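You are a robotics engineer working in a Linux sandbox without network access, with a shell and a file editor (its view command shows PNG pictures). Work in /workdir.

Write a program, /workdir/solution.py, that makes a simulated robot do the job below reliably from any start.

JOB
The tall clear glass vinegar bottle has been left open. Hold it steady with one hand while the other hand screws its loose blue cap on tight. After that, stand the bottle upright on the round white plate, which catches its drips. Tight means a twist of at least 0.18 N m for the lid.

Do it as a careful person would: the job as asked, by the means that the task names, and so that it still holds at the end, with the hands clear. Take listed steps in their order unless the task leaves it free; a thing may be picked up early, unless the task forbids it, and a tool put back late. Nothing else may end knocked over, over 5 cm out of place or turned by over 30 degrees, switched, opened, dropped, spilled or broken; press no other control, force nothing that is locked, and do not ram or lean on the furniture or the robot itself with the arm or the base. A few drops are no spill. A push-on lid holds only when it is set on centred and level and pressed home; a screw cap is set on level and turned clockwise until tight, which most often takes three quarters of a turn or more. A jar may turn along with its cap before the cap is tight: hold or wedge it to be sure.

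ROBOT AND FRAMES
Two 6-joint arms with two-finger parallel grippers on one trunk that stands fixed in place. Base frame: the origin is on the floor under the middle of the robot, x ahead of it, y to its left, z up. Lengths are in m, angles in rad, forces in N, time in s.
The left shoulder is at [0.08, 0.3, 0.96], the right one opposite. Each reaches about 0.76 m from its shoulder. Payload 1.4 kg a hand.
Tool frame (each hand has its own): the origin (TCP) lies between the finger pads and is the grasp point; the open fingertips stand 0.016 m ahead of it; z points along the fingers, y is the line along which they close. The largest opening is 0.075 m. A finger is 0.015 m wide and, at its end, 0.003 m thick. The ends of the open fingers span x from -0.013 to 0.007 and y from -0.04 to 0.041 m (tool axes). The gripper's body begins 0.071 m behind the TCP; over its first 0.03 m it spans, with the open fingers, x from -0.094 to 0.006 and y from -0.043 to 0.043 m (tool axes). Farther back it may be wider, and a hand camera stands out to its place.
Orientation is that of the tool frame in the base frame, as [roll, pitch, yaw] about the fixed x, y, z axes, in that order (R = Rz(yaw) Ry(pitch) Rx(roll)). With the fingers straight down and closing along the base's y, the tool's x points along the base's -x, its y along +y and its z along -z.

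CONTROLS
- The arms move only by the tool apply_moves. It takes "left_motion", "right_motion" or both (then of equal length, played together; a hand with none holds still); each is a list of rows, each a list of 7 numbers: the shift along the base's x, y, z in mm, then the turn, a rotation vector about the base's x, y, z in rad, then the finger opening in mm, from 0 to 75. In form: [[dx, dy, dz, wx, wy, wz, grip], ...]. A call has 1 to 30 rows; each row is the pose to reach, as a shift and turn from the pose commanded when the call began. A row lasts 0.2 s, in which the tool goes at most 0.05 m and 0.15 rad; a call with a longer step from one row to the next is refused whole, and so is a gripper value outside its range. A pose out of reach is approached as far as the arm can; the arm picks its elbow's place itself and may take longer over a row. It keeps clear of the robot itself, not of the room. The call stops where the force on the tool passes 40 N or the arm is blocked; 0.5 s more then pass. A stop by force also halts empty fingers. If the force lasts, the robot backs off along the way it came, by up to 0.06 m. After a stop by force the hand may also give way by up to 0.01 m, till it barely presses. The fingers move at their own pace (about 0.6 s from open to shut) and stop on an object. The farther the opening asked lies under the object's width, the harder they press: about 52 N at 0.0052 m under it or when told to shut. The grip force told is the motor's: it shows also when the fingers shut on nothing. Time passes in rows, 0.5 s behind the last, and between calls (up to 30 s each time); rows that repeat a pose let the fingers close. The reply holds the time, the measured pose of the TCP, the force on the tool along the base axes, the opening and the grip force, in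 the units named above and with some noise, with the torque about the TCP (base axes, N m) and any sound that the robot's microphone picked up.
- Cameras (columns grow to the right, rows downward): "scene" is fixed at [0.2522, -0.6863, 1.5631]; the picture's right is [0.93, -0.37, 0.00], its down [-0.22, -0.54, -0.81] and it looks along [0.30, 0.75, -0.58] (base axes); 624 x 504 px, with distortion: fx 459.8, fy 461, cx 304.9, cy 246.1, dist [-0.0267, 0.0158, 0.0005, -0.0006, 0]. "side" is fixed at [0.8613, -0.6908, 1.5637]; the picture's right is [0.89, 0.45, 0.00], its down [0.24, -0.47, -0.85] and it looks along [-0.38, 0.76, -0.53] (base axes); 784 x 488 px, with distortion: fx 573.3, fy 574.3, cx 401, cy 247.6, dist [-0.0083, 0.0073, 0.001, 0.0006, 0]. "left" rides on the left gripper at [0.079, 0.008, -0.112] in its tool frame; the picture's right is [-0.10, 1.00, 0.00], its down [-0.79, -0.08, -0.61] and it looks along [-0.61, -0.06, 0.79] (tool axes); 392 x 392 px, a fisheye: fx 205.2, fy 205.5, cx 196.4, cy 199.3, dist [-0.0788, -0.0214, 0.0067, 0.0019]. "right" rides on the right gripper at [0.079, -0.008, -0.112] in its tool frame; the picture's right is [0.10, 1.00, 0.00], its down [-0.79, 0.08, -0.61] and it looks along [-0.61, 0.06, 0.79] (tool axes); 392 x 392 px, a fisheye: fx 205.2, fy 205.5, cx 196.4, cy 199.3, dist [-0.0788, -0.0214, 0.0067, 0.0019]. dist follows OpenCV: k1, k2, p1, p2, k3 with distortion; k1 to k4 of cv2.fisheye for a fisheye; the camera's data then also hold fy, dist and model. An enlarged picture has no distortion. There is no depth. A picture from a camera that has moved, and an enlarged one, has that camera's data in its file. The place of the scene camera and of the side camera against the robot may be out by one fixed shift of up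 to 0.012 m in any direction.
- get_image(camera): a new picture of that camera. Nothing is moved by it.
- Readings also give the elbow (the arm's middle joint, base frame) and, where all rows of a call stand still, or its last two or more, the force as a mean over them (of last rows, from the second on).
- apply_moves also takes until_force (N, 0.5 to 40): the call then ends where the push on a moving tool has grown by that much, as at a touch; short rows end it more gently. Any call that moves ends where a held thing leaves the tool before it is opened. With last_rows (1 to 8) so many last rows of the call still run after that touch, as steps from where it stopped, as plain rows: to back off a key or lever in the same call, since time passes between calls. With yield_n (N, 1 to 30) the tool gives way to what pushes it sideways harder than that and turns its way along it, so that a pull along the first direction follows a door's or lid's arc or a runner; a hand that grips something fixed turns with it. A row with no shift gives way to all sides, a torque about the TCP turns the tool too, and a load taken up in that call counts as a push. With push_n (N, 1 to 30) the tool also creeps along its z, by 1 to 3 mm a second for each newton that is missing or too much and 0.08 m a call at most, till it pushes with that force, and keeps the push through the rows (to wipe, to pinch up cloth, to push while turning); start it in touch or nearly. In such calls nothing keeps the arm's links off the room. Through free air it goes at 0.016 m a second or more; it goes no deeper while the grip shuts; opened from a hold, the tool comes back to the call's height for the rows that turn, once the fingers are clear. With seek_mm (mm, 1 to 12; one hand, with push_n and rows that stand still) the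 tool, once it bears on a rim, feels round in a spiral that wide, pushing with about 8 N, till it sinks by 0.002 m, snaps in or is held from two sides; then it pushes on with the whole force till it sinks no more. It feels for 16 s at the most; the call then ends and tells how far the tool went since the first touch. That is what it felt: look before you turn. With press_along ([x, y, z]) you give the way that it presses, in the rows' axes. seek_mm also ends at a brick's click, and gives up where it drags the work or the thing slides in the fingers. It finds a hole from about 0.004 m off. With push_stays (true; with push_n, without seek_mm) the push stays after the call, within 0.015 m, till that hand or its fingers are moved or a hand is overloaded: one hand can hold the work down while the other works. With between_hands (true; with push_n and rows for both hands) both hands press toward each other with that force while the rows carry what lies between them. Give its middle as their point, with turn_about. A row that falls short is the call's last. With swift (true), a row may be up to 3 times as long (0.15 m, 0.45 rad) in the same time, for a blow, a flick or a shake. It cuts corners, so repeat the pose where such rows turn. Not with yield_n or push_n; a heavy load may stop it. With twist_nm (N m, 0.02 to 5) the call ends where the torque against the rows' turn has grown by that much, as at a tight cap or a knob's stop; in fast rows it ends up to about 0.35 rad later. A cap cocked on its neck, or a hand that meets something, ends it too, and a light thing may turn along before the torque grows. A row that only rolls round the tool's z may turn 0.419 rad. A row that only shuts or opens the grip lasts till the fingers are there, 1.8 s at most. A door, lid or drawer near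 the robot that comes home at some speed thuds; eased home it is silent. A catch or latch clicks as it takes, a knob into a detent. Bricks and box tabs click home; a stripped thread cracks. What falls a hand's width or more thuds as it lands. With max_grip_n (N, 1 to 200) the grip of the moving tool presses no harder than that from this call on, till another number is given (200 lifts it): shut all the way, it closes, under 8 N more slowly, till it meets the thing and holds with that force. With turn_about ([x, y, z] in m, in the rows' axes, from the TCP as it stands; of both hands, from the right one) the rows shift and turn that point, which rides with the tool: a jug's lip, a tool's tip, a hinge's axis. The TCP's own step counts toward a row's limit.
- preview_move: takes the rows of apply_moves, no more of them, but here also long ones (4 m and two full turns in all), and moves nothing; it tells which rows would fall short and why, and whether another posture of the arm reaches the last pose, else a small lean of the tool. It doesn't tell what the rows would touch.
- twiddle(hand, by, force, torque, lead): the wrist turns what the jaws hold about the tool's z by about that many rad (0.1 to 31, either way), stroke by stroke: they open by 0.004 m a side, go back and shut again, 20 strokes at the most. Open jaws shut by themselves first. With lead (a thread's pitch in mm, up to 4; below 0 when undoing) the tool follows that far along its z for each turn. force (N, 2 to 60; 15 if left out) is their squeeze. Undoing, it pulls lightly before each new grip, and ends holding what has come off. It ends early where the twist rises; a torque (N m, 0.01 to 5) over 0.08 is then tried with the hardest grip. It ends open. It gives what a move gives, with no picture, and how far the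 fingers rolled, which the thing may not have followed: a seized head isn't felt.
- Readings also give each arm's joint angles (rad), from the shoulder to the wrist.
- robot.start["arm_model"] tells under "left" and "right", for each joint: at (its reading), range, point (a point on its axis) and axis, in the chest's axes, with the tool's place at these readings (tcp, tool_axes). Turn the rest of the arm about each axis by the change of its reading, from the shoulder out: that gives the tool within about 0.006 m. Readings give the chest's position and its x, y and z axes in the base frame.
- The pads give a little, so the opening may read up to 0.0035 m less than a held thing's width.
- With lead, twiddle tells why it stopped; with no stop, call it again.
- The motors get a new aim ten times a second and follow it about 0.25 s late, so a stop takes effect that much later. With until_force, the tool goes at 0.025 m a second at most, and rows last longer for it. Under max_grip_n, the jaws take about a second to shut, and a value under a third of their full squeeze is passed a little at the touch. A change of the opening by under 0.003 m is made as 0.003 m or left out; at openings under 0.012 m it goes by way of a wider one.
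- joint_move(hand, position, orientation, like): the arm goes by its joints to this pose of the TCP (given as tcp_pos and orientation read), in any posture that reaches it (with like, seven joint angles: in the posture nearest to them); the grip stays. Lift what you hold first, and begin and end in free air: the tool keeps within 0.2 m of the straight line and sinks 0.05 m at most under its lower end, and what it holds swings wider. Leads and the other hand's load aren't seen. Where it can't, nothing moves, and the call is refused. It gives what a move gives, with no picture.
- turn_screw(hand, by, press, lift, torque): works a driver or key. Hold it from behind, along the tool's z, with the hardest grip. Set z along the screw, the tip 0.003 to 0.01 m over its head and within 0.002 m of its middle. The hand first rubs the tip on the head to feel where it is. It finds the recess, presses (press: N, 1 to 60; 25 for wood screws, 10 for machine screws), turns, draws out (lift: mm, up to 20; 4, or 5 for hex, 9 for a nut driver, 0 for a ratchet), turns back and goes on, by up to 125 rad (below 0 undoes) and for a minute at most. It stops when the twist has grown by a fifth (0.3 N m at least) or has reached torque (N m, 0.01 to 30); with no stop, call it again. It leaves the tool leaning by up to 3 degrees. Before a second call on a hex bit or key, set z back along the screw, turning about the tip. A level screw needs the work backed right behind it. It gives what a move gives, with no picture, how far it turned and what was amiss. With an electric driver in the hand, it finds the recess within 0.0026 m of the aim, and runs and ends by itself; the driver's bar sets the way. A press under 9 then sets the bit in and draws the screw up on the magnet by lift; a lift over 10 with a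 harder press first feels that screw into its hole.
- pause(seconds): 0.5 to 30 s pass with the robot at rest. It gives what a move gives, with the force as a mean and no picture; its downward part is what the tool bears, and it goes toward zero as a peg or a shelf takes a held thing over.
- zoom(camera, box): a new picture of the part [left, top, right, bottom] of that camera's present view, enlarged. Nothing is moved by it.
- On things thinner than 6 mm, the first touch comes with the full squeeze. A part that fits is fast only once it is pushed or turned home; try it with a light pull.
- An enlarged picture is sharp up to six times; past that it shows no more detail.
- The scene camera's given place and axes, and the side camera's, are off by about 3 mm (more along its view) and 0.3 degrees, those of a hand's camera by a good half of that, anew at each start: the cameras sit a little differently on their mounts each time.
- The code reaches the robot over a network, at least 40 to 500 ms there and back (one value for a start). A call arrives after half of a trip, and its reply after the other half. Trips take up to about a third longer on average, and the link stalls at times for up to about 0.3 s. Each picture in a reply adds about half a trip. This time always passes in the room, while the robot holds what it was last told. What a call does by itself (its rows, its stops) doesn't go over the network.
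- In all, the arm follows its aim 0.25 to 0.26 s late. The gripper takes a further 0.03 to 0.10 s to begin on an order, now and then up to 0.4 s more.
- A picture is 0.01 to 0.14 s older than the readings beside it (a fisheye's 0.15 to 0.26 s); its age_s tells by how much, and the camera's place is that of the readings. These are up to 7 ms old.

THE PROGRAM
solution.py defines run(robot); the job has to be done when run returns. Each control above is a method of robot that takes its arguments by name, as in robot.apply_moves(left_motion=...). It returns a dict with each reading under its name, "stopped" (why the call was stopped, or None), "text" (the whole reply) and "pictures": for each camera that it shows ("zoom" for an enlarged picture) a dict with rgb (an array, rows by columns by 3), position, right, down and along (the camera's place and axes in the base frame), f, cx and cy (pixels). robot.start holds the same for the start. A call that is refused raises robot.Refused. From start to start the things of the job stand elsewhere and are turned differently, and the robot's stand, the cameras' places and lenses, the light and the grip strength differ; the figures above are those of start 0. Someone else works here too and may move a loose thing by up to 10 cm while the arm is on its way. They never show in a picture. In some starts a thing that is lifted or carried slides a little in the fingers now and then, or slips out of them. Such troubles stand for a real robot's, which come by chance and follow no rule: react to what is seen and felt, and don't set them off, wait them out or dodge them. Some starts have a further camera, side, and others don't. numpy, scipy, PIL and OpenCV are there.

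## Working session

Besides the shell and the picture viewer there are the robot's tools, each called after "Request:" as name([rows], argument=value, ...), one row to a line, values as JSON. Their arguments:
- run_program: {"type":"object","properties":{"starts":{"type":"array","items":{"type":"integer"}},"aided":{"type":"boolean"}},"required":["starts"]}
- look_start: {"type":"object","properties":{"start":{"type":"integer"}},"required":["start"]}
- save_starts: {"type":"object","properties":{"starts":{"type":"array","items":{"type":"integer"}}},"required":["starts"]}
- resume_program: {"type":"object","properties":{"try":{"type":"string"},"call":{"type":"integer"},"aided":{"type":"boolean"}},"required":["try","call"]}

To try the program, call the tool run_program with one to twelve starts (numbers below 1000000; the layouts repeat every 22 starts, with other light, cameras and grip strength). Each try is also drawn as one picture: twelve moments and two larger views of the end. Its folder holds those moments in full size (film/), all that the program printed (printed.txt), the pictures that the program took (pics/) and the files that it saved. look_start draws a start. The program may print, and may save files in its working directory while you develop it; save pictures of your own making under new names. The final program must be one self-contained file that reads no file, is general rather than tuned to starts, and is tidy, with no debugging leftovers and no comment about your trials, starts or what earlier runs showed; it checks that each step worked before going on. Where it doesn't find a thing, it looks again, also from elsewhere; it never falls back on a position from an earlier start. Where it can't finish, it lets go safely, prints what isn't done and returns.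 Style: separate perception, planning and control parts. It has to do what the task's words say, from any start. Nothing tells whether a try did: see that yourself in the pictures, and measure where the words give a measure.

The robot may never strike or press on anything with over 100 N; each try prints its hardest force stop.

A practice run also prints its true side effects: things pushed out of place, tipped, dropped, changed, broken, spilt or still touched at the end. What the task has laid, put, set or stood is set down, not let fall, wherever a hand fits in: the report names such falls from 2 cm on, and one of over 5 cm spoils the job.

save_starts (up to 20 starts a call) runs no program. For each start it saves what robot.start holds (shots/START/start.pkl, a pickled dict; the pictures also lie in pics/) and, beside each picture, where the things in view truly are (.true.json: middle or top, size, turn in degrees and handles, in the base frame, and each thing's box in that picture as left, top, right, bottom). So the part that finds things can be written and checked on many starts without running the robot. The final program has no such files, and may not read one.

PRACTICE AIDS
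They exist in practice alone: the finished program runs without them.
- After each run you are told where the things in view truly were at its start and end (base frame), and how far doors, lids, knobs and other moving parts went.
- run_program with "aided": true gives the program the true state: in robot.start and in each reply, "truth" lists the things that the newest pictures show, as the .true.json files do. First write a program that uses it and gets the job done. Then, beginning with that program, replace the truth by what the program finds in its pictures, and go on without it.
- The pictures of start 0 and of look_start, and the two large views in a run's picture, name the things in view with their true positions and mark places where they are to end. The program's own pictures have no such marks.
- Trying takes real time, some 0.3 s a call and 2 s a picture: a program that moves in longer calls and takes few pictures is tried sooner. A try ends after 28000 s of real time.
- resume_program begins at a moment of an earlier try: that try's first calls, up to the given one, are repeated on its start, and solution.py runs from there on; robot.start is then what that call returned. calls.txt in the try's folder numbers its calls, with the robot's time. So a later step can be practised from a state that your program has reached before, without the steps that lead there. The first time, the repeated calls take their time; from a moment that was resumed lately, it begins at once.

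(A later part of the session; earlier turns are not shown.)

View /workdir/dev/m.png

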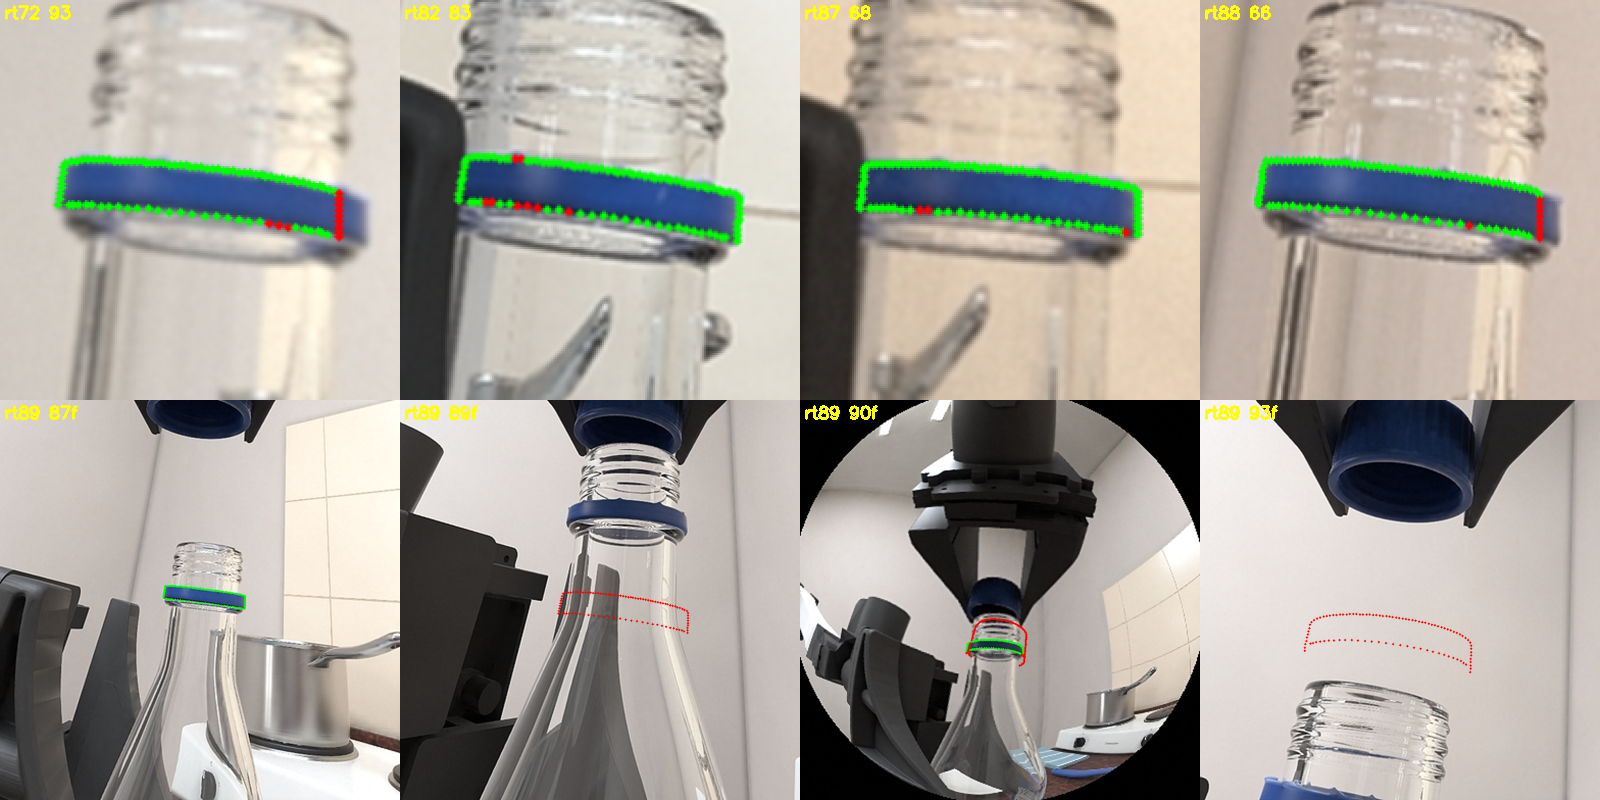

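```bash
cd /workdir && wc -l src/*.py && cat src/a_base.py
```

```text
  115 src/a_base.py
  516 src/b_perception.py
  257 src/c_planning.py
  249 src/d_control.py
  692 src/e_job.py
 1829 total
"""Screw the blue cap on to the vinegar bottle, then stand the bottle on the white plate.

The right hand fetches the cap and screws it on in strokes while the left hand holds the
bottle; the left hand then carries the bottle to the plate.  Both hands grip from the side,
because the arms cannot point straight down over the counter.

Parts: geometry, perception, planning, control and the job itself.
"""
from dataclasses import dataclass
from enum import Enum
from operator import attrgetter
from typing import Callable

import cv2
import numpy as np
from scipy.ndimage import maximum_filter1d
from scipy.spatial.transform import Rotation

# ======================================================================================
# Geometry
# ======================================================================================

UP = np.array([0.0, 0.0, 1.0])
FLAT = np.array([1.0, 1.0, 0.0])
ZERO = np.zeros(3)

# The things, in metres from the middle of their foot.  A profile lists (radius, height).
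CAP_PROFILE = [(0.0158, 0.0), (0.0158, 0.001), (0.01513, 0.0156), (0.01457, 0.0169), (0.0133, 0.0174)]
CAP_RADIUS, CAP_HEIGHT = 0.016, 0.018
RING_PROFILE = [(0.01543, 0.2129), (0.01531, 0.2172)]  # the blue ring under the bottle's thread
RING_HEIGHT, CAP_SEAT = 0.215, 0.2187  # of the ring's middle, and of the tight cap's foot
BOTTLE_RADIUS, SHOULDER_HEIGHT, BOTTLE_HEIGHT = 0.033, 0.128, 0.233
LABEL_RADIUS, LABEL_BOTTOM, LABEL_TOP, LABEL_HALF_SPAN = 0.0324, 0.02, 0.123, np.radians(115)
PANEL_FROM, PANEL_TO = np.radians(61), np.radians(109)  # white panels on both sides of the label's middle
PLATE_RADIUS, PLATE_HEIGHT, PLATE_FLOOR = 0.0997, 0.0195, 0.006
PLATE_PLAY = 0.025  # how far from the plate's middle the bottle still stands flat
COUNTER_THICKNESS = 0.04


def unit(vector):
    return vector / np.linalg.norm(vector, axis=-1, keepdims=True)


def length(vector):
    return float(np.linalg.norm(vector))


def rotation(rotation_vector):
    return Rotation.from_rotvec(rotation_vector).as_matrix()


def turn_between(old_axes, new_axes):
    return Rotation.from_matrix(new_axes @ old_axes.T).as_rotvec()


def angle_between(first, second):
    return float(np.arctan2(length(np.cross(first, second)), first @ second))


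def circle(radius, angles, height):
    return np.stack(np.broadcast_arrays(radius * np.cos(angles), radius * np.sin(angles), height), -1)


def box_corners(low, high):
    return np.array(np.meshgrid(*zip(low, high))).reshape(3, -1).T


def axes_around(axis, toward):
    """Axes whose z is `axis` and whose x points as nearly as it can along `toward`."""
    x = unit(toward - axis * (toward @ axis))
    return np.column_stack([x, np.cross(axis, x), axis])


@dataclass
class Pose:
    origin: np.ndarray
    axes: np.ndarray

    @classmethod
    def upright(cls, origin, yaw=0.0):
        return cls(np.array(origin, float), rotation(yaw * UP))

    @property
    def axis(self):
        return self.axes[:, 2]

    @property
    def lean(self):
        return angle_between(self.axis, UP)

    def at(self, height):
        return self.origin + height * self.axis

    def place(self, points):
        return self.origin + points @ self.axes.T

    def local(self, points):
        return (points - self.origin) @ self.axes

    def carry(self, pose):
        return Pose(self.place(pose.origin), self.axes @ pose.axes)

    def relative(self, pose):
        return Pose(self.local(pose.origin), self.axes.T @ pose.axes)

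    def foot(self, height):
        """Where the origin would be if the thing were set upright about its point at `height`."""
        return self.at(height) - height * UP

    def shifted(self, shift):
        return Pose(self.origin + shift, self.axes)

    def facing(self, point):
        return Pose(self.origin, axes_around(self.axis, point - self.origin))
```

```bash
cd /workdir && cat src/b_perception.py
```

```text
# ======================================================================================
# Perception
# ======================================================================================


def blueness(colours):
    return (colours[..., 2] - colours[..., 0]) / (colours[..., 2] + colours[..., 0] + 20)


def inkiness(colours):
    """Blue and dark: holds also for the label's pale back, as it shows through the glass."""
    return blueness(colours) - 0.1 * np.log(np.maximum(colours.mean(-1) / 100, 1))


def redness(colours):
    return (colours[..., 0] - colours[..., 1]) / (colours[..., 0] + colours[..., 1] + 20)


def whiteness(colours):
    return 0.3 * np.log(colours.min(-1) + 10) - 1.3


def white_balance(picture):
    """Channel gains that make the room's light surfaces grey."""
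    colours = picture["rgb"].reshape(-1, 3)
    light = colours[(colours.min(1) > 90) & (colours.max(1) < 245)]
    grey = np.median(light, 0) if len(light) > 500 else np.ones(3)
    return (grey.max() / grey).astype(np.float32)


def camera_pose(picture):
    return Pose(np.array(picture["position"], float),
                np.column_stack([picture["right"], picture["down"], picture["along"]]))


class View:
    """A picture with its camera's place and lens."""

    def __init__(self, picture, gains, pose):
        self.lens, self.pose = picture, pose
        self.rgb = cv2.GaussianBlur(np.minimum(picture["rgb"] * gains, 255), (0, 0), 0.8)
        self.size = np.array(self.rgb.shape[1::-1])

    @property
    def eye(self):
        return self.pose.origin

    def project(self, points):
        lens = self.lens
        x, y, z = np.moveaxis(self.pose.local(points), -1, 0)
        if lens.get("model") == "fisheye":
            radius = np.maximum(np.hypot(x, y), 1e-9)
            angle = np.arctan2(radius, z)
            scale = angle * np.polyval([*lens["dist"][::-1], 1], angle * angle) / radius
            x, y = x * scale, y * scale
        else:
            z = np.maximum(z, 1e-3)
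            x, y = x / z, y / z
            if "dist" in lens:
                k1, k2, p1, p2, k3 = lens["dist"]
                r2 = np.minimum(x * x + y * y, 2.0)
                scale = np.polyval([k3, k2, k1, 1], r2)
                x, y = (x * scale + 2 * p1 * x * y + p2 * (r2 + 2 * x * x),
                        y * scale + 2 * p2 * x * y + p1 * (r2 + 2 * y * y))
        return np.stack([lens["cx"] + lens["f"] * x, lens["cy"] + lens.get("fy", lens["f"]) * y], -1)

    def pixels_per_metre(self, point):
        return self.lens["f"] / length(point - self.eye)

    def sample(self, image, pixels):
        """Values of an image of this view at a table of pixels; NaN outside the picture."""
        return cv2.remap(image, pixels.astype(np.float32), None, cv2.INTER_LINEAR, borderValue=(np.nan,) * 3)


# --- Outlines: points on a thing's edges, and their outward normals in the picture ----


def hull_outline(view, pose, profile, count, span=np.pi):
    """The silhouette of a convex turned body, within `span` of the side that faces the eye."""
    pose = pose.facing(view.eye)
    angles = np.linspace(-np.pi, np.pi, 120, endpoint=False)
    surface = np.concatenate([circle(radius, angles, height) for radius, height in profile])
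    pixels = view.project(pose.place(surface))
    hull = cv2.convexHull(pixels.astype(np.float32), returnPoints=False)[:, 0]
    hull = np.append(hull, hull[0])
    sides = np.diff(pixels[hull], axis=0)
    along = np.append(0, np.cumsum(np.linalg.norm(sides, axis=1)))
    stations = (np.arange(count) + 0.5) / count * along[-1]
    points = np.column_stack([np.interp(stations, along, column) for column in surface[hull].T])
    side = np.searchsorted(along, stations) - 1
    normals = unit(sides[side, ::-1] * [1, -1])
    normals *= np.sign(np.sum(normals * (pixels[hull[side]] - pixels.mean(0)), 1))[:, None]
    keep = np.abs(np.arctan2(points[:, 1], points[:, 0])) <= span
    return pose.place(points[keep]), normals[keep]


def curve_outline(view, pose, points, outward):
    pixels = view.project(pose.place(points))
    normals = unit(np.gradient(pixels, axis=0)[:, ::-1] * [1, -1])
    outside = view.project(pose.place(points + 0.001 * outward)) - pixels
    return pose.place(points), normals * np.sign(np.sum(normals * outside, 1))[:, None]


def joined(*outlines):
    return tuple(np.concatenate(parts) for parts in zip(*outlines))


def cap_outline(view, pose):
    return hull_outline(view, pose, CAP_PROFILE, 120)


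def held_cap_outline(view, pose):
    """Seen from below, without the far rim, which the bottle's neck may hide."""
    return hull_outline(view, pose, CAP_PROFILE, 120, np.radians(115))


def capped_neck_outline(view, pose):
    return held_cap_outline(view, pose.shifted(CAP_SEAT * pose.axis))


def ring_underside(view, pose, count):
    radius, height = RING_PROFILE[0]
    return curve_outline(view, pose.facing(view.eye), circle(radius, np.linspace(-1.1, 1.1, count), height), -UP)


def ring_outline(view, pose, count=120):
    if pose.local(view.eye)[2] > RING_HEIGHT:
        return hull_outline(view, pose, RING_PROFILE, count, np.radians(112))
    return joined(hull_outline(view, pose, RING_PROFILE, count, np.radians(92)), ring_underside(view, pose, count // 4))


def behind_label(eye, points):
    """Whether the label on the near wall hides these points of the far wall (bottle's frame)."""
    rays = points - eye
    to_other_wall = -2 * np.sum(points[:, :2] * rays[:, :2], 1) / np.sum(rays[:, :2] ** 2, 1)
    x, y, z = (points + rays * to_other_wall[:, None]).T
    return ((to_other_wall < -1e-3) & (LABEL_BOTTOM - 0.002 < z) & (z < LABEL_TOP + 0.002)
            & (np.abs(np.arctan2(y, x)) < LABEL_HALF_SPAN + 0.05))


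def label_outline(view, pose):
    """The edges of the label's blue, also those seen from behind through the glass."""
    eye = pose.local(view.eye)
    bearing = np.arctan2(eye[1], eye[0])
    graze = np.arccos(min(LABEL_RADIUS / length(eye[:2]), 0.99))
    angles = np.linspace(-LABEL_HALF_SPAN, LABEL_HALF_SPAN, 48)[1:-1]
    heights = np.linspace(LABEL_BOTTOM + 0.012, LABEL_TOP - 0.012, 16)

    def face_on(angle):
        return np.abs(np.arccos(np.cos(angle - bearing)) - graze) > 0.35

    curves = [(circle(LABEL_RADIUS, angles, LABEL_BOTTOM), -UP, face_on(angles)),
              (circle(LABEL_RADIUS, angles, LABEL_TOP), UP, face_on(angles))]
    for side in (-1, 1):
        for angle in (side * PANEL_FROM, side * LABEL_HALF_SPAN):
            curves.append((circle(LABEL_RADIUS, angle, heights), circle(side, angle + np.pi / 2, 0), face_on(angle)))
        flank = bearing + side * graze
        curves.append((circle(LABEL_RADIUS, flank, heights), circle(1, flank, 0), np.cos(flank) > np.cos(PANEL_FROM)))
    outlines = []
    for points, outward, shown in curves:
        keep = shown & ~behind_label(eye, points)
        outlines.append([part[keep] for part in curve_outline(view, pose, points, outward)])
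    return joined(*outlines)


def bottle_outline(view, pose):
    return joined(label_outline(view, pose), ring_outline(view, pose, 56))


def plate_outline(view, pose):
    return hull_outline(view, pose, [(PLATE_RADIUS, PLATE_HEIGHT)], 120)


# --- Likeness: a quick score for many places, from probes on both sides of an edge ----


def cap_likeness(probe):
    around = np.linspace(-np.pi, np.pi, 12, endpoint=False)
    inside = probe(np.concatenate([circle(0.014, np.linspace(-0.8, 0.8, 3), 0.008), circle(0.008, around[::3], 0.015)]))
    outside = probe(circle(0.025, around, np.where(np.cos(around) > 0.3, -0.001, np.where(np.cos(around) < -0.3, 0.021, 0.009))))
    return np.clip(inside, -0.1, 0.3).mean(1) - 1.5 * np.clip(outside, 0, 0.3).mean(1)


def bottle_likeness(probe):
    def edge(inside, outside):
        inside = probe(inside)
        return np.clip(np.minimum(inside - probe(outside), 2 * inside), -0.05, 0.2)

    columns = np.arcsin(np.linspace(-0.8, 0.8, 7))
    angles = np.concatenate([columns, np.pi - columns])
    heights = np.linspace(LABEL_BOTTOM, LABEL_TOP, 6)[1:-1]
    rims = [edge(circle(LABEL_RADIUS, angles, height - step), circle(LABEL_RADIUS, angles, height + step))
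            .reshape(-1, 2, len(columns)).max(1) for height, step in ((LABEL_BOTTOM, -0.004), (LABEL_TOP, 0.004))]
    beside = probe(np.concatenate([circle(LABEL_RADIUS + 0.008, side * np.pi / 2, heights) for side in (-1, 1)]))
    shoulder = probe(circle(0.02, columns[::2], LABEL_TOP + 0.02))
    ring = probe(np.concatenate([circle(0.015, columns[1::2] * 2, RING_HEIGHT + k * 0.003) for k in (-1, 0, 1)]))
    return (np.minimum(*rims).mean(1) + 0.4 * np.clip(ring.max(1), 0, 0.15)
            - np.clip(beside, 0, 0.2).mean(1) - np.clip(shoulder, 0, 0.2).mean(1))


def plate_likeness(probe):
    around = np.linspace(-np.pi, np.pi, 24, endpoint=False)
    inside = probe(circle(PLATE_RADIUS - 0.009, around, PLATE_HEIGHT))
    return np.clip(inside - probe(circle(PLATE_RADIUS + 0.012, around, PLATE_HEIGHT)), -0.1, 0.25).mean(1)


@dataclass
class Shape:
    """What a thing looks like, and how it is searched for."""
    name: str
    outline: Callable
    likeness: Callable
    tint: Callable      # tells the thing's colour from its surroundings
    least_tint: float
    middle: float       # height of the middle of the ball that holds it
    radius: float       # radius of that ball
    breadth: float      # its own radius about its axis
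    least_support: float
    grain: float        # spacing of the places that a search tries
    yaws: int = 1       # how many turns about its axis look different


CAP = Shape("cap", cap_outline, cap_likeness, blueness, 0.06, 0.009, 0.02, CAP_RADIUS, 0.55, 0.004)
HELD_CAP = Shape("held cap", held_cap_outline, None, blueness, 0.06, 0.009, 0.02, CAP_RADIUS, 0.45, 0.004)
CAPPED_NECK = Shape("capped neck", capped_neck_outline, None, blueness, 0.06, CAP_SEAT + 0.009, 0.02, CAP_RADIUS, 0.55, 0.004)
RING = Shape("ring", ring_outline, None, blueness, 0.04, RING_HEIGHT, 0.017, CAP_RADIUS, 0.4, 0.002)
BOTTLE = Shape("bottle", bottle_outline, bottle_likeness, inkiness, 0.0, 0.115, 0.12, BOTTLE_RADIUS, 0.52, 0.004, yaws=18)
LABEL = Shape("label", label_outline, None, inkiness, 0.0, 0.07, 0.065, BOTTLE_RADIUS, 0.4, 0.004)
PLATE = Shape("plate", plate_outline, plate_likeness, whiteness, 0.0, PLATE_HEIGHT, 0.1, PLATE_RADIUS, 0.4, 0.008)


@dataclass
class Sighting:
    pose: Pose
    support: float      # the share of the outline that lies on edges of the picture


support_of = attrgetter("support")


def likely_places(view, shape, low, high, count):
    """The places in the box from `low` to `high` where the picture looks most like the shape."""
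    corners = box_corners(low, high)
    sight = Pose(view.eye, axes_around(unit(corners.mean(0) - view.eye), UP))
    near, far = sight.local(corners).min(0), sight.local(corners).max(0)
    near[2] = max(near[2], 0.08)
    layers = 2 + int(np.log(max(far[2] / near[2], 1)) * shape.radius / (1.5 * shape.grain))
    depths = np.geomspace(near[2], max(far[2], near[2]), max(layers, 2 + int(2 * (far[2] - near[2]) / min(high - low))))
    grid = np.meshgrid(np.arange(near[0], far[0], shape.grain), np.arange(near[1], far[1], shape.grain), depths)
    places = sight.place(np.stack(grid, -1).reshape(-1, 3))
    places = places[np.all((places >= low) & (places <= high), 1)]
    pixels = view.project(places + shape.middle * UP)
    places = places[np.all((pixels > 0) & (pixels < view.size), 1)]
    if len(places) == 0:
        return []
    blur = 0.3 * shape.grain * view.pixels_per_metre(corners.mean(0))
    tint = shape.tint(cv2.GaussianBlur(view.rgb, (0, 0), blur))

    def scores_of(batch):
        toward = unit((view.eye - batch) * FLAT)
        axes = np.stack([toward, np.cross(UP, toward), np.broadcast_to(UP, toward.shape)], 1)
        return shape.likeness(lambda points: np.nan_to_num(
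            view.sample(tint, view.project(batch[:, None] + points @ axes)), nan=-0.1))

    scores = np.concatenate([scores_of(batch) for batch in np.array_split(places, len(places) // 8000 + 1)])
    rays = unit(places + shape.middle * UP - view.eye)
    found = []
    while len(found) < count and scores.max() > 0.015:
        best = scores.argmax()
        found.append(places[best])
        scores[np.linalg.norm(rays - rays[best], axis=1) * length(places[best] - view.eye) < 3 * shape.grain] = -1
    return found


def find_edges(view, shape, pixels, normals, reach):
    """How far along each normal the picture steps out of the shape's colour, and whether it does."""
    steps = np.arange(-reach - 8, reach + 4.01, 0.5)
    line = pixels[:, None] + steps[:, None] * normals[:, None]
    sideways = normals[:, None, ::-1] * [1, -1]
    colours = sum(view.sample(view.rgb, line + k * sideways) for k in (-1, 0, 1)) / 3
    tint = shape.tint(colours)
    at = np.arange(15, len(steps) - 7)
    change = np.nan_to_num(colours[:, at + 2] - colours[:, at - 2])
    strength = np.sqrt(np.sum(change ** 2, -1) + 2 * (change[..., 0] - change[..., 2]) ** 2)
    inside = maximum_filter1d(np.nan_to_num(tint, nan=-1), 13, axis=1)[:, at - 8]
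    leaves = ((inside > shape.least_tint) & (inside - tint[:, at + 6] > np.maximum(0.04, 0.5 * inside))
              & (tint[:, at + 2] < tint[:, at - 2]) & (strength > 10))
    peaks = leaves[:, 1:-1] & (strength[:, 1:-1] >= strength[:, :-2]) & (strength[:, 1:-1] > strength[:, 2:])
    merit = np.where(peaks, strength[:, 1:-1] * np.exp(-0.5 * (steps[at][1:-1] / reach) ** 2), 0)
    best = merit.argmax(1) + 1
    before, peak, after = (strength[np.arange(len(pixels)), best + k] for k in (-1, 0, 1))
    offsets = steps[at][best] + 0.25 * (before - after) / np.minimum(before - 2 * peak + after, -1e-6)
    return offsets, merit.max(1) > 0


def fit(view, shape, pose, slack, lean_spread=0.05, rounds=6):
    """Move a pose, which may be out by `slack` metres, till the outline lies on the picture's edges."""
    expected_axis = pose.axis
    prior = np.diag(np.array([0.05, 0.05, 0.05, lean_spread, lean_spread, 0.1]) ** -2.0)
    widest = max(3.0, slack * view.pixels_per_metre(pose.at(shape.middle)))
    support = 0.0
    for reach in np.geomspace(widest, 2.0, rounds):
        points, normals = shape.outline(view, pose)
        pixels = view.project(points)
        offsets, found = find_edges(view, shape, pixels, normals, reach)
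        if found.sum() < 12:
            return Sighting(pose, 0.0)
        middle = pose.at(shape.middle)
        motions = [*np.eye(3), *(np.cross(axis, points - middle) for axis in pose.axes.T)]
        slopes = np.column_stack([np.sum((view.project(points + 1e-5 * motion) - pixels) * normals, 1) / 1e-5
                                  for motion in motions])[found]
        offsets = offsets[found]
        pull = prior @ np.concatenate([ZERO, np.cross(pose.axis, expected_axis) @ pose.axes])
        step = np.zeros(6)
        for width in np.geomspace(0.5 * reach, max(0.5, 0.05 * reach), 8):
            weighted = slopes.T / (1 + ((offsets - slopes @ step) / width) ** 2)
            step = np.linalg.solve(weighted @ slopes + prior, weighted @ offsets + pull)
        axes = pose.axes @ rotation(step[3:])
        pose = Pose(middle + step[:3] - shape.middle * axes[:, 2], axes)
        support = np.sum(np.abs(offsets - slopes @ step) < 1.0) / len(points)
    return Sighting(pose, support)


def fit_upright(view, shape, place, slack, lean_spread=0.05):
    """Fit a thing that stands near `place`, turned any way about its axis."""
    def ranked(poses, rounds):
        upright = [Pose(pose.origin, axes_around(UP, pose.axes[:, 0])) for pose in poses]
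        return sorted((fit(view, shape, pose, slack, lean_spread, rounds) for pose in upright), key=support_of)

    poses = [Pose.upright(place, 2 * np.pi * k / shape.yaws) for k in range(shape.yaws)]
    if len(poses) > 1:
        poses = [sighting.pose for sighting in ranked(poses, 2)[-3:]]
    best = ranked(poses, 6)[-1]
    return max(best, *ranked([best.pose], 6), key=support_of)


def fit_label(view, pose):
    """Fit the label of a bottle close to the camera, from several guesses at its turn and at how far it has slid."""
    best = Sighting(pose, 0.0)
    for slack, slide in ((0.008, 0.0), (0.008, 0.015), (0.02, 0.0)):
        for yaw in (0.0, -0.15, 0.15, -0.35, 0.35):
            sighting = fit(view, LABEL, Pose(pose.at(-slide), pose.axes @ rotation(yaw * UP)), slack)
            if length((sighting.pose.at(LABEL_TOP) - pose.at(LABEL_TOP)) * FLAT) < 0.02:
                best = max(best, sighting, key=support_of)
            if best.support > 0.8:
                return best
        if best.support > 0.65:
            break
    return best


def fit_around(view, shape, pose, span):
    """Fit a small thing that may lie up to `span` from where it is expected."""
    middle = pose.at(shape.middle)
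    sight = axes_around(unit(middle - view.eye), UP)
    steps = np.arange(-span, span + 1e-6, 0.001)
    shifts = np.stack(np.meshgrid(steps, steps), -1).reshape(-1, 2) @ sight[:, :2].T
    tint = np.clip(shape.tint(view.rgb), 0, 0.25)
    options = []
    for depth in np.arange(-(span // 0.012), span // 0.012 + 1) * 0.012:
        deeper = pose.shifted(depth * sight[:, 2])
        points, normals = shape.outline(view, deeper)
        pixels = view.project(points + shifts[:, None])
        step = 0.001 * view.pixels_per_metre(middle) * normals
        contrast = np.nan_to_num(view.sample(tint, pixels - step) - view.sample(tint, pixels + step)).mean(1)
        options.append(fit(view, shape, deeper.shifted(shifts[contrast.argmax()]), 0.003))
    return max(options, key=support_of)


def cap_rise(view, capped_neck):
    """How far the cap stands above its seat, judged by the ring's lower edge, or None."""
    likely = 0.0015
    points, normals = ring_underside(view, capped_neck.shifted(-likely * capped_neck.axis), 40)
    pixels = view.project(points)
    per_metre = np.sum((view.project(points - 1e-4 * capped_neck.axis) - pixels) * normals, 1) / 1e-4
    offsets, found = find_edges(view, RING, pixels, normals, 0.003 * per_metre.max())
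    return likely + float(np.median((offsets / per_metre)[found])) if found.mean() > 0.5 else None


def counter_edge(views, height):
    """The x of the red counter's front edge, or None."""
    xs, ys = np.arange(0.33, 0.76, 0.002), np.arange(-0.38, 0.1, 0.01)
    response = np.zeros(len(xs))
    for view in views:
        # From in front of the edge, the red ends at the underside of the slab.
        heights = height - COUNTER_THICKNESS * (view.eye[0] < xs)
        points = np.stack(np.broadcast_arrays(xs, ys[:, None], heights), -1)
        red = np.clip(view.sample(redness(view.rgb), view.project(points)), 0.02, 0.1)
        rise = np.nan_to_num(np.gradient(red, axis=1)).mean(0)
        response += np.convolve(rise, np.hanning(17), "same")
    return float(xs[response.argmax()]) if response.max() > 0.015 else None


class Camera:
    """Takes pictures with one camera, fixed or on an arm, and finds things in them."""

    def __init__(self, robot, name, arm=None):
        self.robot, self.name, self.arm = robot, name, arm
        self.picture = robot.start["pictures"][name]
        self.gains = white_balance(self.picture)
        self.mount = arm.read_pose.relative(camera_pose(self.picture)) if arm else None
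        self.shift = ZERO               # brings a fixed camera to agree with the other

    @property
    def pose(self):
        return self.arm.pose.carry(self.mount) if self.arm else camera_pose(self.picture).shifted(self.shift)

    def box_around(self, points):
        """The part of the picture that is worth enlarging to see these points, or None."""
        wide = View(self.picture, self.gains, self.pose)
        pixels = np.clip(wide.project(points), 0, wide.size)
        half = max(np.ptp(pixels, axis=0).max() / 2, wide.size.min() / 12)
        if half > 0.35 * wide.size.min():
            return None
        middle = np.clip((pixels.min(0) + pixels.max(0)) / 2, half, wide.size - half)
        if self.arm and length(np.abs(middle - wide.size / 2) + half) > 0.85 * wide.lens["f"]:
            return None
        return [int(side) for side in (*(middle - half), *(middle + half))]

    def look(self, box=None):
        """A new picture, of the whole view or of a box in it."""
        if box:
            picture = self.robot.zoom(camera=self.name, box=box)["pictures"]["zoom"]
        else:
            picture = self.picture = self.robot.get_image(camera=self.name)["pictures"][self.name]
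            self.gains = white_balance(picture)
        if self.arm:
            self.mount = self.arm.read_pose.relative(camera_pose(picture))
            return View(picture, self.gains, self.pose)
        return View(picture, self.gains, camera_pose(picture).shifted(self.shift))

    def box_on(self, centre, radius):
        across = axes_around(unit(centre - self.pose.origin), UP)
        return self.box_around(Pose(centre, across).place(circle(radius, np.arange(8) * np.pi / 4, 0)))

    def find(self, shape, middle, spread):
        """The best sighting of a thing that stands within `spread` (x, y, z) of `middle`, or None."""
        low, high = middle - spread, middle + spread
        margin = shape.breadth * FLAT
        wide_box = self.box_around(box_corners(low - margin, high + margin + 2 * shape.middle * UP))
        wide, best = self.look(wide_box), None
        for place in likely_places(wide, shape, low, high, 4):
            centre = place + shape.middle * UP
            box = self.box_on(centre, 1.1 * shape.radius + 2 * shape.grain)
            closer = box and (not wide_box or wide_box[2] - wide_box[0] > 1.5 * (box[2] - box[0]))
            view = self.look(box) if closer else wide
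            sighting = fit_upright(view, shape, place, 2 * shape.grain, 0.05 if self.arm else 0.01)
            beyond = np.abs(sighting.pose.origin - middle) - spread
            if beyond.max() < 0.03 * length(centre - view.eye) and sighting.pose.lean < 0.25:
                if sighting.support > (best.support if best else shape.least_support):
                    best = sighting
            if best and best.support > shape.least_support + 0.15:
                break
        return best


def foot_at_height(camera, shape, pose, height):
    """A seen thing's foot, moved along the line of sight to its known height."""
    ray = pose.at(shape.middle) - camera.pose.origin
    return pose.origin + ray * (height - pose.origin[2]) / ray[2]


SEARCH_MIDDLE, SEARCH_SPREAD = np.array([0.64, 0.02, 0.91]), np.array([0.23, 0.42, 0.05])  # all that is in reach
NEARBY = np.array([0.03, 0.03, 0.015])


class Scene:
    """Where the counter and the things on it were last seen, by the fixed cameras' reckoning."""

    def __init__(self, fixed_cameras):
        self.cameras = fixed_cameras
        self.height, self.edge, self.places = None, None, {}

    def survey(self):
        """Look for everything.  What both cameras see aligns them; the things' feet give the counter's height."""
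        shapes = (PLATE, BOTTLE, CAP)
        seen = [[camera.find(shape, SEARCH_MIDDLE, SEARCH_SPREAD) for shape in shapes] for camera in self.cameras]
        gaps = [first.pose.origin - last.pose.origin for first, last in zip(seen[0], seen[-1]) if first and last]
        gaps = [gap for gap in gaps if length(gap) < 0.045]
        half_gap = np.mean(gaps, 0) / 2 if gaps else ZERO
        found = []
        for camera, sightings, shift in zip(self.cameras, seen, (-half_gap, half_gap)):
            camera.shift = camera.shift + shift
            found += [(sighting.support, shape, camera, sighting.pose.shifted(shift))
                      for shape, sighting in zip(shapes, sightings) if sighting]
        if found:
            self.height = float(np.median([pose.origin[2] for *_, pose in found]))
        for _, shape, camera, pose in sorted(found, key=lambda entry: entry[0]):
            if abs(pose.origin[2] - self.height) < 0.025:
                self.places[shape.name] = foot_at_height(camera, shape, pose, self.height)

    def see(self, shape, middle, spread=NEARBY):
        """The foot of a thing that is near `middle` and at its height, or None."""
        for camera in self.cameras:
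            sighting = camera.find(shape, middle, spread)
            if sighting:
                return foot_at_height(camera, shape, sighting.pose, middle[2])
        return None

    def locate(self, shape, hand_cameras=()):
        """Look for a thing where it was, then all over the counter.  Tells whether it was seen."""
        middle, spread = SEARCH_MIDDLE * FLAT + self.height * UP, SEARCH_SPREAD * FLAT + NEARBY * UP
        place = self.see(shape, self.places[shape.name]) if shape.name in self.places else None
        if place is None:
            place = self.see(shape, middle, spread)
        for camera in hand_cameras:
            sighting = None if place is not None else camera.find(shape, middle, spread + 0.05 * UP)
            if sighting:
                place = sighting.pose.origin
        if place is not None:
            self.note(shape, place)
        return place is not None

    def note(self, shape, place):
        self.places[shape.name] = place * FLAT + self.height * UP
```

```bash
cd /workdir && cat src/c_planning.py
```

```text
# ======================================================================================
# Planning
# ======================================================================================


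def tool_axes(heading, tilt):
    """Fingers pointing toward `heading`, `tilt` up from straight down, closing level (degrees)."""
    heading, tilt = np.radians([heading, tilt])
    z = circle(np.sin(tilt), heading, -np.cos(tilt))
    y = circle(1, heading + np.pi / 2, 0)
    return np.column_stack([np.cross(y, z), y, z])


def heading_of(tool):
    return float(np.degrees(np.arctan2(tool.axis[1], tool.axis[0])))


def tilt_of(tool):
    """Also, for a held thing's pose in the tool's frame, the tool's tilt at which that thing is upright."""
    return float(np.degrees(np.arccos(-tool.axis[2])))


def ahead(tool):
    """The level direction in which a tool's fingers point."""
    return unit(tool.axis * FLAT)


class Linkage:
    """An arm's kinematics.  Joints: base, shoulder, elbow, wrist pitch, wrist yaw, roll."""

    SHOULDER, UPPER_ARM, FOREARM, WRIST, HAND, HAND_DROP = 0.02, 0.264, 0.2523, 0.0739, 0.1664, 0.0435
    LOWEST = np.array([-2.5, -1.53, 0.1, -1.29, -1.53, -2.05])
    HIGHEST = np.array([2.5, 2.05, 2.8, 1.775, 1.53, 2.05])

    def __init__(self, base):
        self.base = base

    def joints(self, tool, least_elbow=0.0):
        """The joint angles for a pose.  One that is too far is approached as nearly as `least_elbow` allows."""
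        x, _, z = tool.axes.T
        wrist = tool.origin - self.HAND * z - self.HAND_DROP * x - self.base
        swing = np.arctan2(wrist[1], wrist[0])
        outward = np.array([np.cos(swing), np.sin(swing), 0.0])
        yaw = np.arcsin(outward[0] * z[1] - outward[1] * z[0])
        pitch = np.arctan2(z @ outward, z[2]) % (2 * np.pi)
        out = wrist @ outward - self.SHOULDER - self.WRIST * np.sin(pitch)
        up = wrist[2] - self.WRIST * np.cos(pitch)
        a, b = self.UPPER_ARM, self.FOREARM
        elbow = np.arccos(np.clip((out * out + up * up - a * a - b * b) / (2 * a * b), -1, np.cos(least_elbow)))
        shoulder = np.arctan2(out, up) - np.arctan2(b * np.sin(elbow), a + b * np.cos(elbow))
        unrolled = np.cos(pitch) * outward - np.sin(pitch) * UP
        roll = np.arctan2(-unrolled @ tool.axes[:, 1], unrolled @ x)
        return np.array([swing, shoulder, elbow, pitch - shoulder - elbow, yaw, roll])

    def tool(self, joints):
        """The tool's pose, and its shift and turn for each joint's motion (6 by 6)."""
        swing, yaw, roll = joints[[0, 4, 5]]
        outward, across = circle(1, swing + np.array([0, np.pi / 2]), 0)
        pitches = np.cumsum(joints[1:4])[:, None]
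        upper_arm, forearm, wrist_link = np.sin(pitches) * outward + np.cos(pitches) * UP
        shoulder = self.base + self.SHOULDER * outward
        elbow = shoulder + self.UPPER_ARM * upper_arm
        wrist = elbow + self.FOREARM * forearm
        hand = wrist + self.WRIST * wrist_link
        unrolled = np.cross(across, wrist_link)
        z = np.cos(yaw) * wrist_link + np.sin(yaw) * across
        x = np.cos(roll) * unrolled + np.sin(roll) * np.cross(z, unrolled)
        tool = Pose(hand + self.HAND * z + self.HAND_DROP * x, np.column_stack([x, np.cross(z, x), z]))
        axes = np.array([UP, across, across, across, -unrolled, z])
        pivots = np.array([self.base, shoulder, elbow, wrist, hand, hand])
        return tool, np.hstack([np.cross(axes, tool.origin - pivots), axes]).T


@dataclass
class Obstacle:
    """An upright cylinder on the counter."""
    foot: np.ndarray
    radius: float
    height: float

    def distance(self, points):
        offsets = np.atleast_2d(points) - self.foot
        return float(np.min(np.maximum(np.linalg.norm(offsets * FLAT, axis=-1) - self.radius,
                                       offsets[..., 2] - self.height)))


CAMERA_SPOT, CAMERA_SIZE = np.array([0.079, 0.0, -0.112]), 0.014  # tool frame
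FINGERTIP = np.array([0.007, 0.0, 0.016])                         # the tips' lower corner
WIDE_OPEN, CAP_OPEN, STROKE_OPEN = 0.075, 0.056, 0.046
LEVEL_TILT = 85
BOTTLE_GRIP_HEIGHT, CAP_GRIP_HEIGHT = 0.115, 0.012
GRIP_DEPTH = 0.004                                                # of a thing's axis behind the TCP
STAGING_INSET = 0.05                                              # of the cap from the counter's edge
STROKE = 48                                                       # degrees
HOLDING_HEADING, HOLDING_TILT = -50, 84                           # leave room for the screwing hand
CARRY_HEIGHT = 0.015


def hand_points(tool, opening):
    """Points on the outside of a hand and its camera."""
    half = opening / 2
    side = np.array([[0.007, half + 0.003, 0.016], [-0.013, half + 0.003, 0.016],
                     [0.007, half + 0.014, -0.02], [-0.05, half + 0.014, -0.02],
                     [0.006, half + 0.025, -0.06], [-0.094, half + 0.025, -0.06],
                     [0.006, 0.045, -0.1], [0.0, 0.045, -0.15], [0.0, 0.045, -0.2], [0.0, 0.045, -0.25],
                     CAMERA_SPOT + [CAMERA_SIZE, 0.02, 0.0]])
    return tool.place(np.concatenate([side, side * [1, -1, 1]]))


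def clearance(tools, opening, obstacles):
    points = np.concatenate([hand_points(tool, opening) for tool in tools])
    return min((obstacle.distance(points) for obstacle in obstacles), default=1.0)


def grip_on(foot, height, heading, tilt):
    axes = tool_axes(heading, tilt)
    return Pose(foot + height * UP + GRIP_DEPTH * unit(axes[:, 2] * FLAT), axes)


def camera_drop(tilt):
    """How far below the TCP a hand's camera reaches."""
    return CAMERA_SIZE - (tool_axes(0, tilt) @ CAMERA_SPOT)[2]


def bottle_grip(bottle, heading, tilt):
    return grip_on(bottle, BOTTLE_GRIP_HEIGHT, heading, tilt)


def backed_off(tool, back, up):
    return tool.shifted(up * UP - back * ahead(tool))


def cheapest(options):
    """The plan of the (cost, plan) pair that costs least, or None."""
    return min(options, key=lambda option: option[0], default=(0, None))[1]


def plan_steep_grip(arm, cap, obstacles):
    """A grip on a cap that lies far in on the counter.

    The hand slopes down so steeply that its camera stays above the counter.
    """
    options = []
    for tilt in range(46, 61, 2):
        tip_drop = -(tool_axes(0, tilt) @ FINGERTIP)[2]
        height = max(tip_drop + 0.003, camera_drop(tilt) + 0.002)
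        if height - tip_drop > CAP_HEIGHT - 0.006:
            break
        for heading in range(-40, 81, 4):
            grip = grip_on(cap - 2 * GRIP_DEPTH * circle(1, np.radians(heading), 0), height, heading, tilt)
            path = [grip, backed_off(grip, 0.0, 0.015), backed_off(grip, 0.05, 0.04)]
            slack, room = arm.slack(path), clearance(path, CAP_OPEN, obstacles)
            if slack > 0 and room > 0.005:
                cost = (tilt - 46) / 5 + abs(heading - 15) / 60 + 0.05 / (slack + 0.03) + 0.03 / min(room, 0.04)
                options.append((cost, grip))
    return cheapest(options)


def plan_bottle_grip(arm, bottle, obstacles, stays):
    """A grip on the bottle's body; if the bottle `stays` there, one that is out of the other hand's way."""
    options = []
    for tilt in range(HOLDING_TILT, 94, 3):
        for heading in range(-70, 31, 4):
            grip = bottle_grip(bottle, heading, tilt)
            path = [grip, backed_off(grip, 0.0, 0.015), backed_off(grip, 0.06, 0.01), backed_off(grip, 0.12, 0.03)]
            slack, room = arm.slack(path), clearance(path, WIDE_OPEN, obstacles)
            if slack > 0 and room > 0.002:
                awkward = (tilt - HOLDING_TILT) / 6 + abs(heading - HOLDING_HEADING) / (20 if stays else 100)
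                options.append((awkward + 0.15 / (slack + 0.03) + 0.01 / min(room, 0.03), grip))
    return cheapest(options)


def screwing_grip(bottle, heading):
    return grip_on(bottle, CAP_SEAT + CAP_GRIP_HEIGHT, heading, LEVEL_TILT)


def plan_strokes(arm, bottle):
    """The heading at which the screwing hand begins its strokes, or None."""
    for heading in range(70, 55, -2):
        if arm.slack([grip_on(bottle, BOTTLE_HEIGHT + rise, heading - turned, LEVEL_TILT)
                      for rise in (0.0, 0.035) for turned in (0, STROKE)]) > 0.12:
            return heading
    return None


def plan_staging(arm, grip, cap, edge, obstacles):
    """A place near the counter's edge where a level hand can take the cap.

    Level, the hand's camera hangs below the counter's top, so it has to stay in front of the edge.
    """
    options = []
    for y in np.arange(-0.36, -0.19, 0.02):
        place = np.array([edge + STAGING_INSET, y, cap[2]])
        carry = [grip.shifted(share * (place - cap) + CARRY_HEIGHT * UP) for share in np.linspace(0.3, 1, 4)]
        if (plan_level_grip(arm, place, edge, obstacles) and arm.slack(carry) > 0
                and clearance(carry, CAP_OPEN, obstacles) > 0.005):
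            options.append((abs(y + 0.28), place))
    return cheapest(options)


def plan_level_grip(arm, cap, edge, obstacles):
    """A level grip on a cap that lies near the counter's edge, or None."""
    options = []
    for heading in range(-20, 31, 5):
        grip = grip_on(cap, CAP_GRIP_HEIGHT, heading, LEVEL_TILT)
        path = [grip, backed_off(grip, 0.03, 0.06)]
        if (grip.place(CAMERA_SPOT)[0] < edge - 0.035 and arm.slack(path) > 0
                and clearance(path, CAP_OPEN, obstacles) > 0.02):
            options.append((abs(heading - 5), grip))
    return cheapest(options)


def holding_slack(arm, bottle, heading):
    return arm.slack([bottle_grip(bottle + rise * UP, heading, HOLDING_TILT) for rise in (0, 0.035)])


def can_work_at(left, right, bottle, heading, cap):
    """Whether the right hand can fetch the cap and screw it on while the left holds the bottle so."""
    first = plan_strokes(right, bottle)
    return (first is not None and first - STROKE - heading > 55 and holding_slack(left, bottle, heading) > 0.15
            and (cap is None or bottle[1] - cap[1] > 0.11))


def plan_work_spot(left, right, bottle, cap, edge, obstacles):
    """A free place for the bottle, near where it stands, at which both hands can work."""
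    options = []
    for x in np.arange(max(edge + BOTTLE_RADIUS + 0.02, 0.55), 0.68, 0.015):
        for y in np.arange(-0.14, 0.12, 0.015):
            spot = np.array([x, y, bottle[2]])
            grip = bottle_grip(spot, HOLDING_HEADING, HOLDING_TILT)
            if (all(obstacle.distance(spot) > BOTTLE_RADIUS + 0.02 for obstacle in obstacles)
                    and clearance([grip], WIDE_OPEN, obstacles) > 0.002
                    and can_work_at(left, right, spot, HOLDING_HEADING, cap)):
                cost = (5 * length(spot - bottle) + (70 - plan_strokes(right, spot)) / 8
                        + 0.15 / holding_slack(left, spot, HOLDING_HEADING) + 0.01 / (x - edge - BOTTLE_RADIUS))
                options.append((cost, spot))
    return cheapest(options)


def plan_carry_height(start, end, obstacles):
    """How high over the counter to carry the bottle's foot."""
    way = np.linspace(start, end, 20)
    return CARRY_HEIGHT + max((obstacle.height for obstacle in obstacles
                               if obstacle.distance(way) < BOTTLE_RADIUS + 0.02), default=0.0)


def plan_heading_at(arm, place, heading, tilt):
    """The heading, as near to the given one as is handy, with which to stand the bottle at `place`."""
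    options = []
    for turned_to in range(-70, 41, 5):
        grip = bottle_grip(place, turned_to, tilt)
        slack = arm.slack([grip, backed_off(grip, 0.0, 0.03), backed_off(grip, 0.08, 0.01)])
        if slack > 0:
            options.append((abs(turned_to - heading) / 100 + 0.2 / (slack + 0.05), turned_to))
    return cheapest(options)
```

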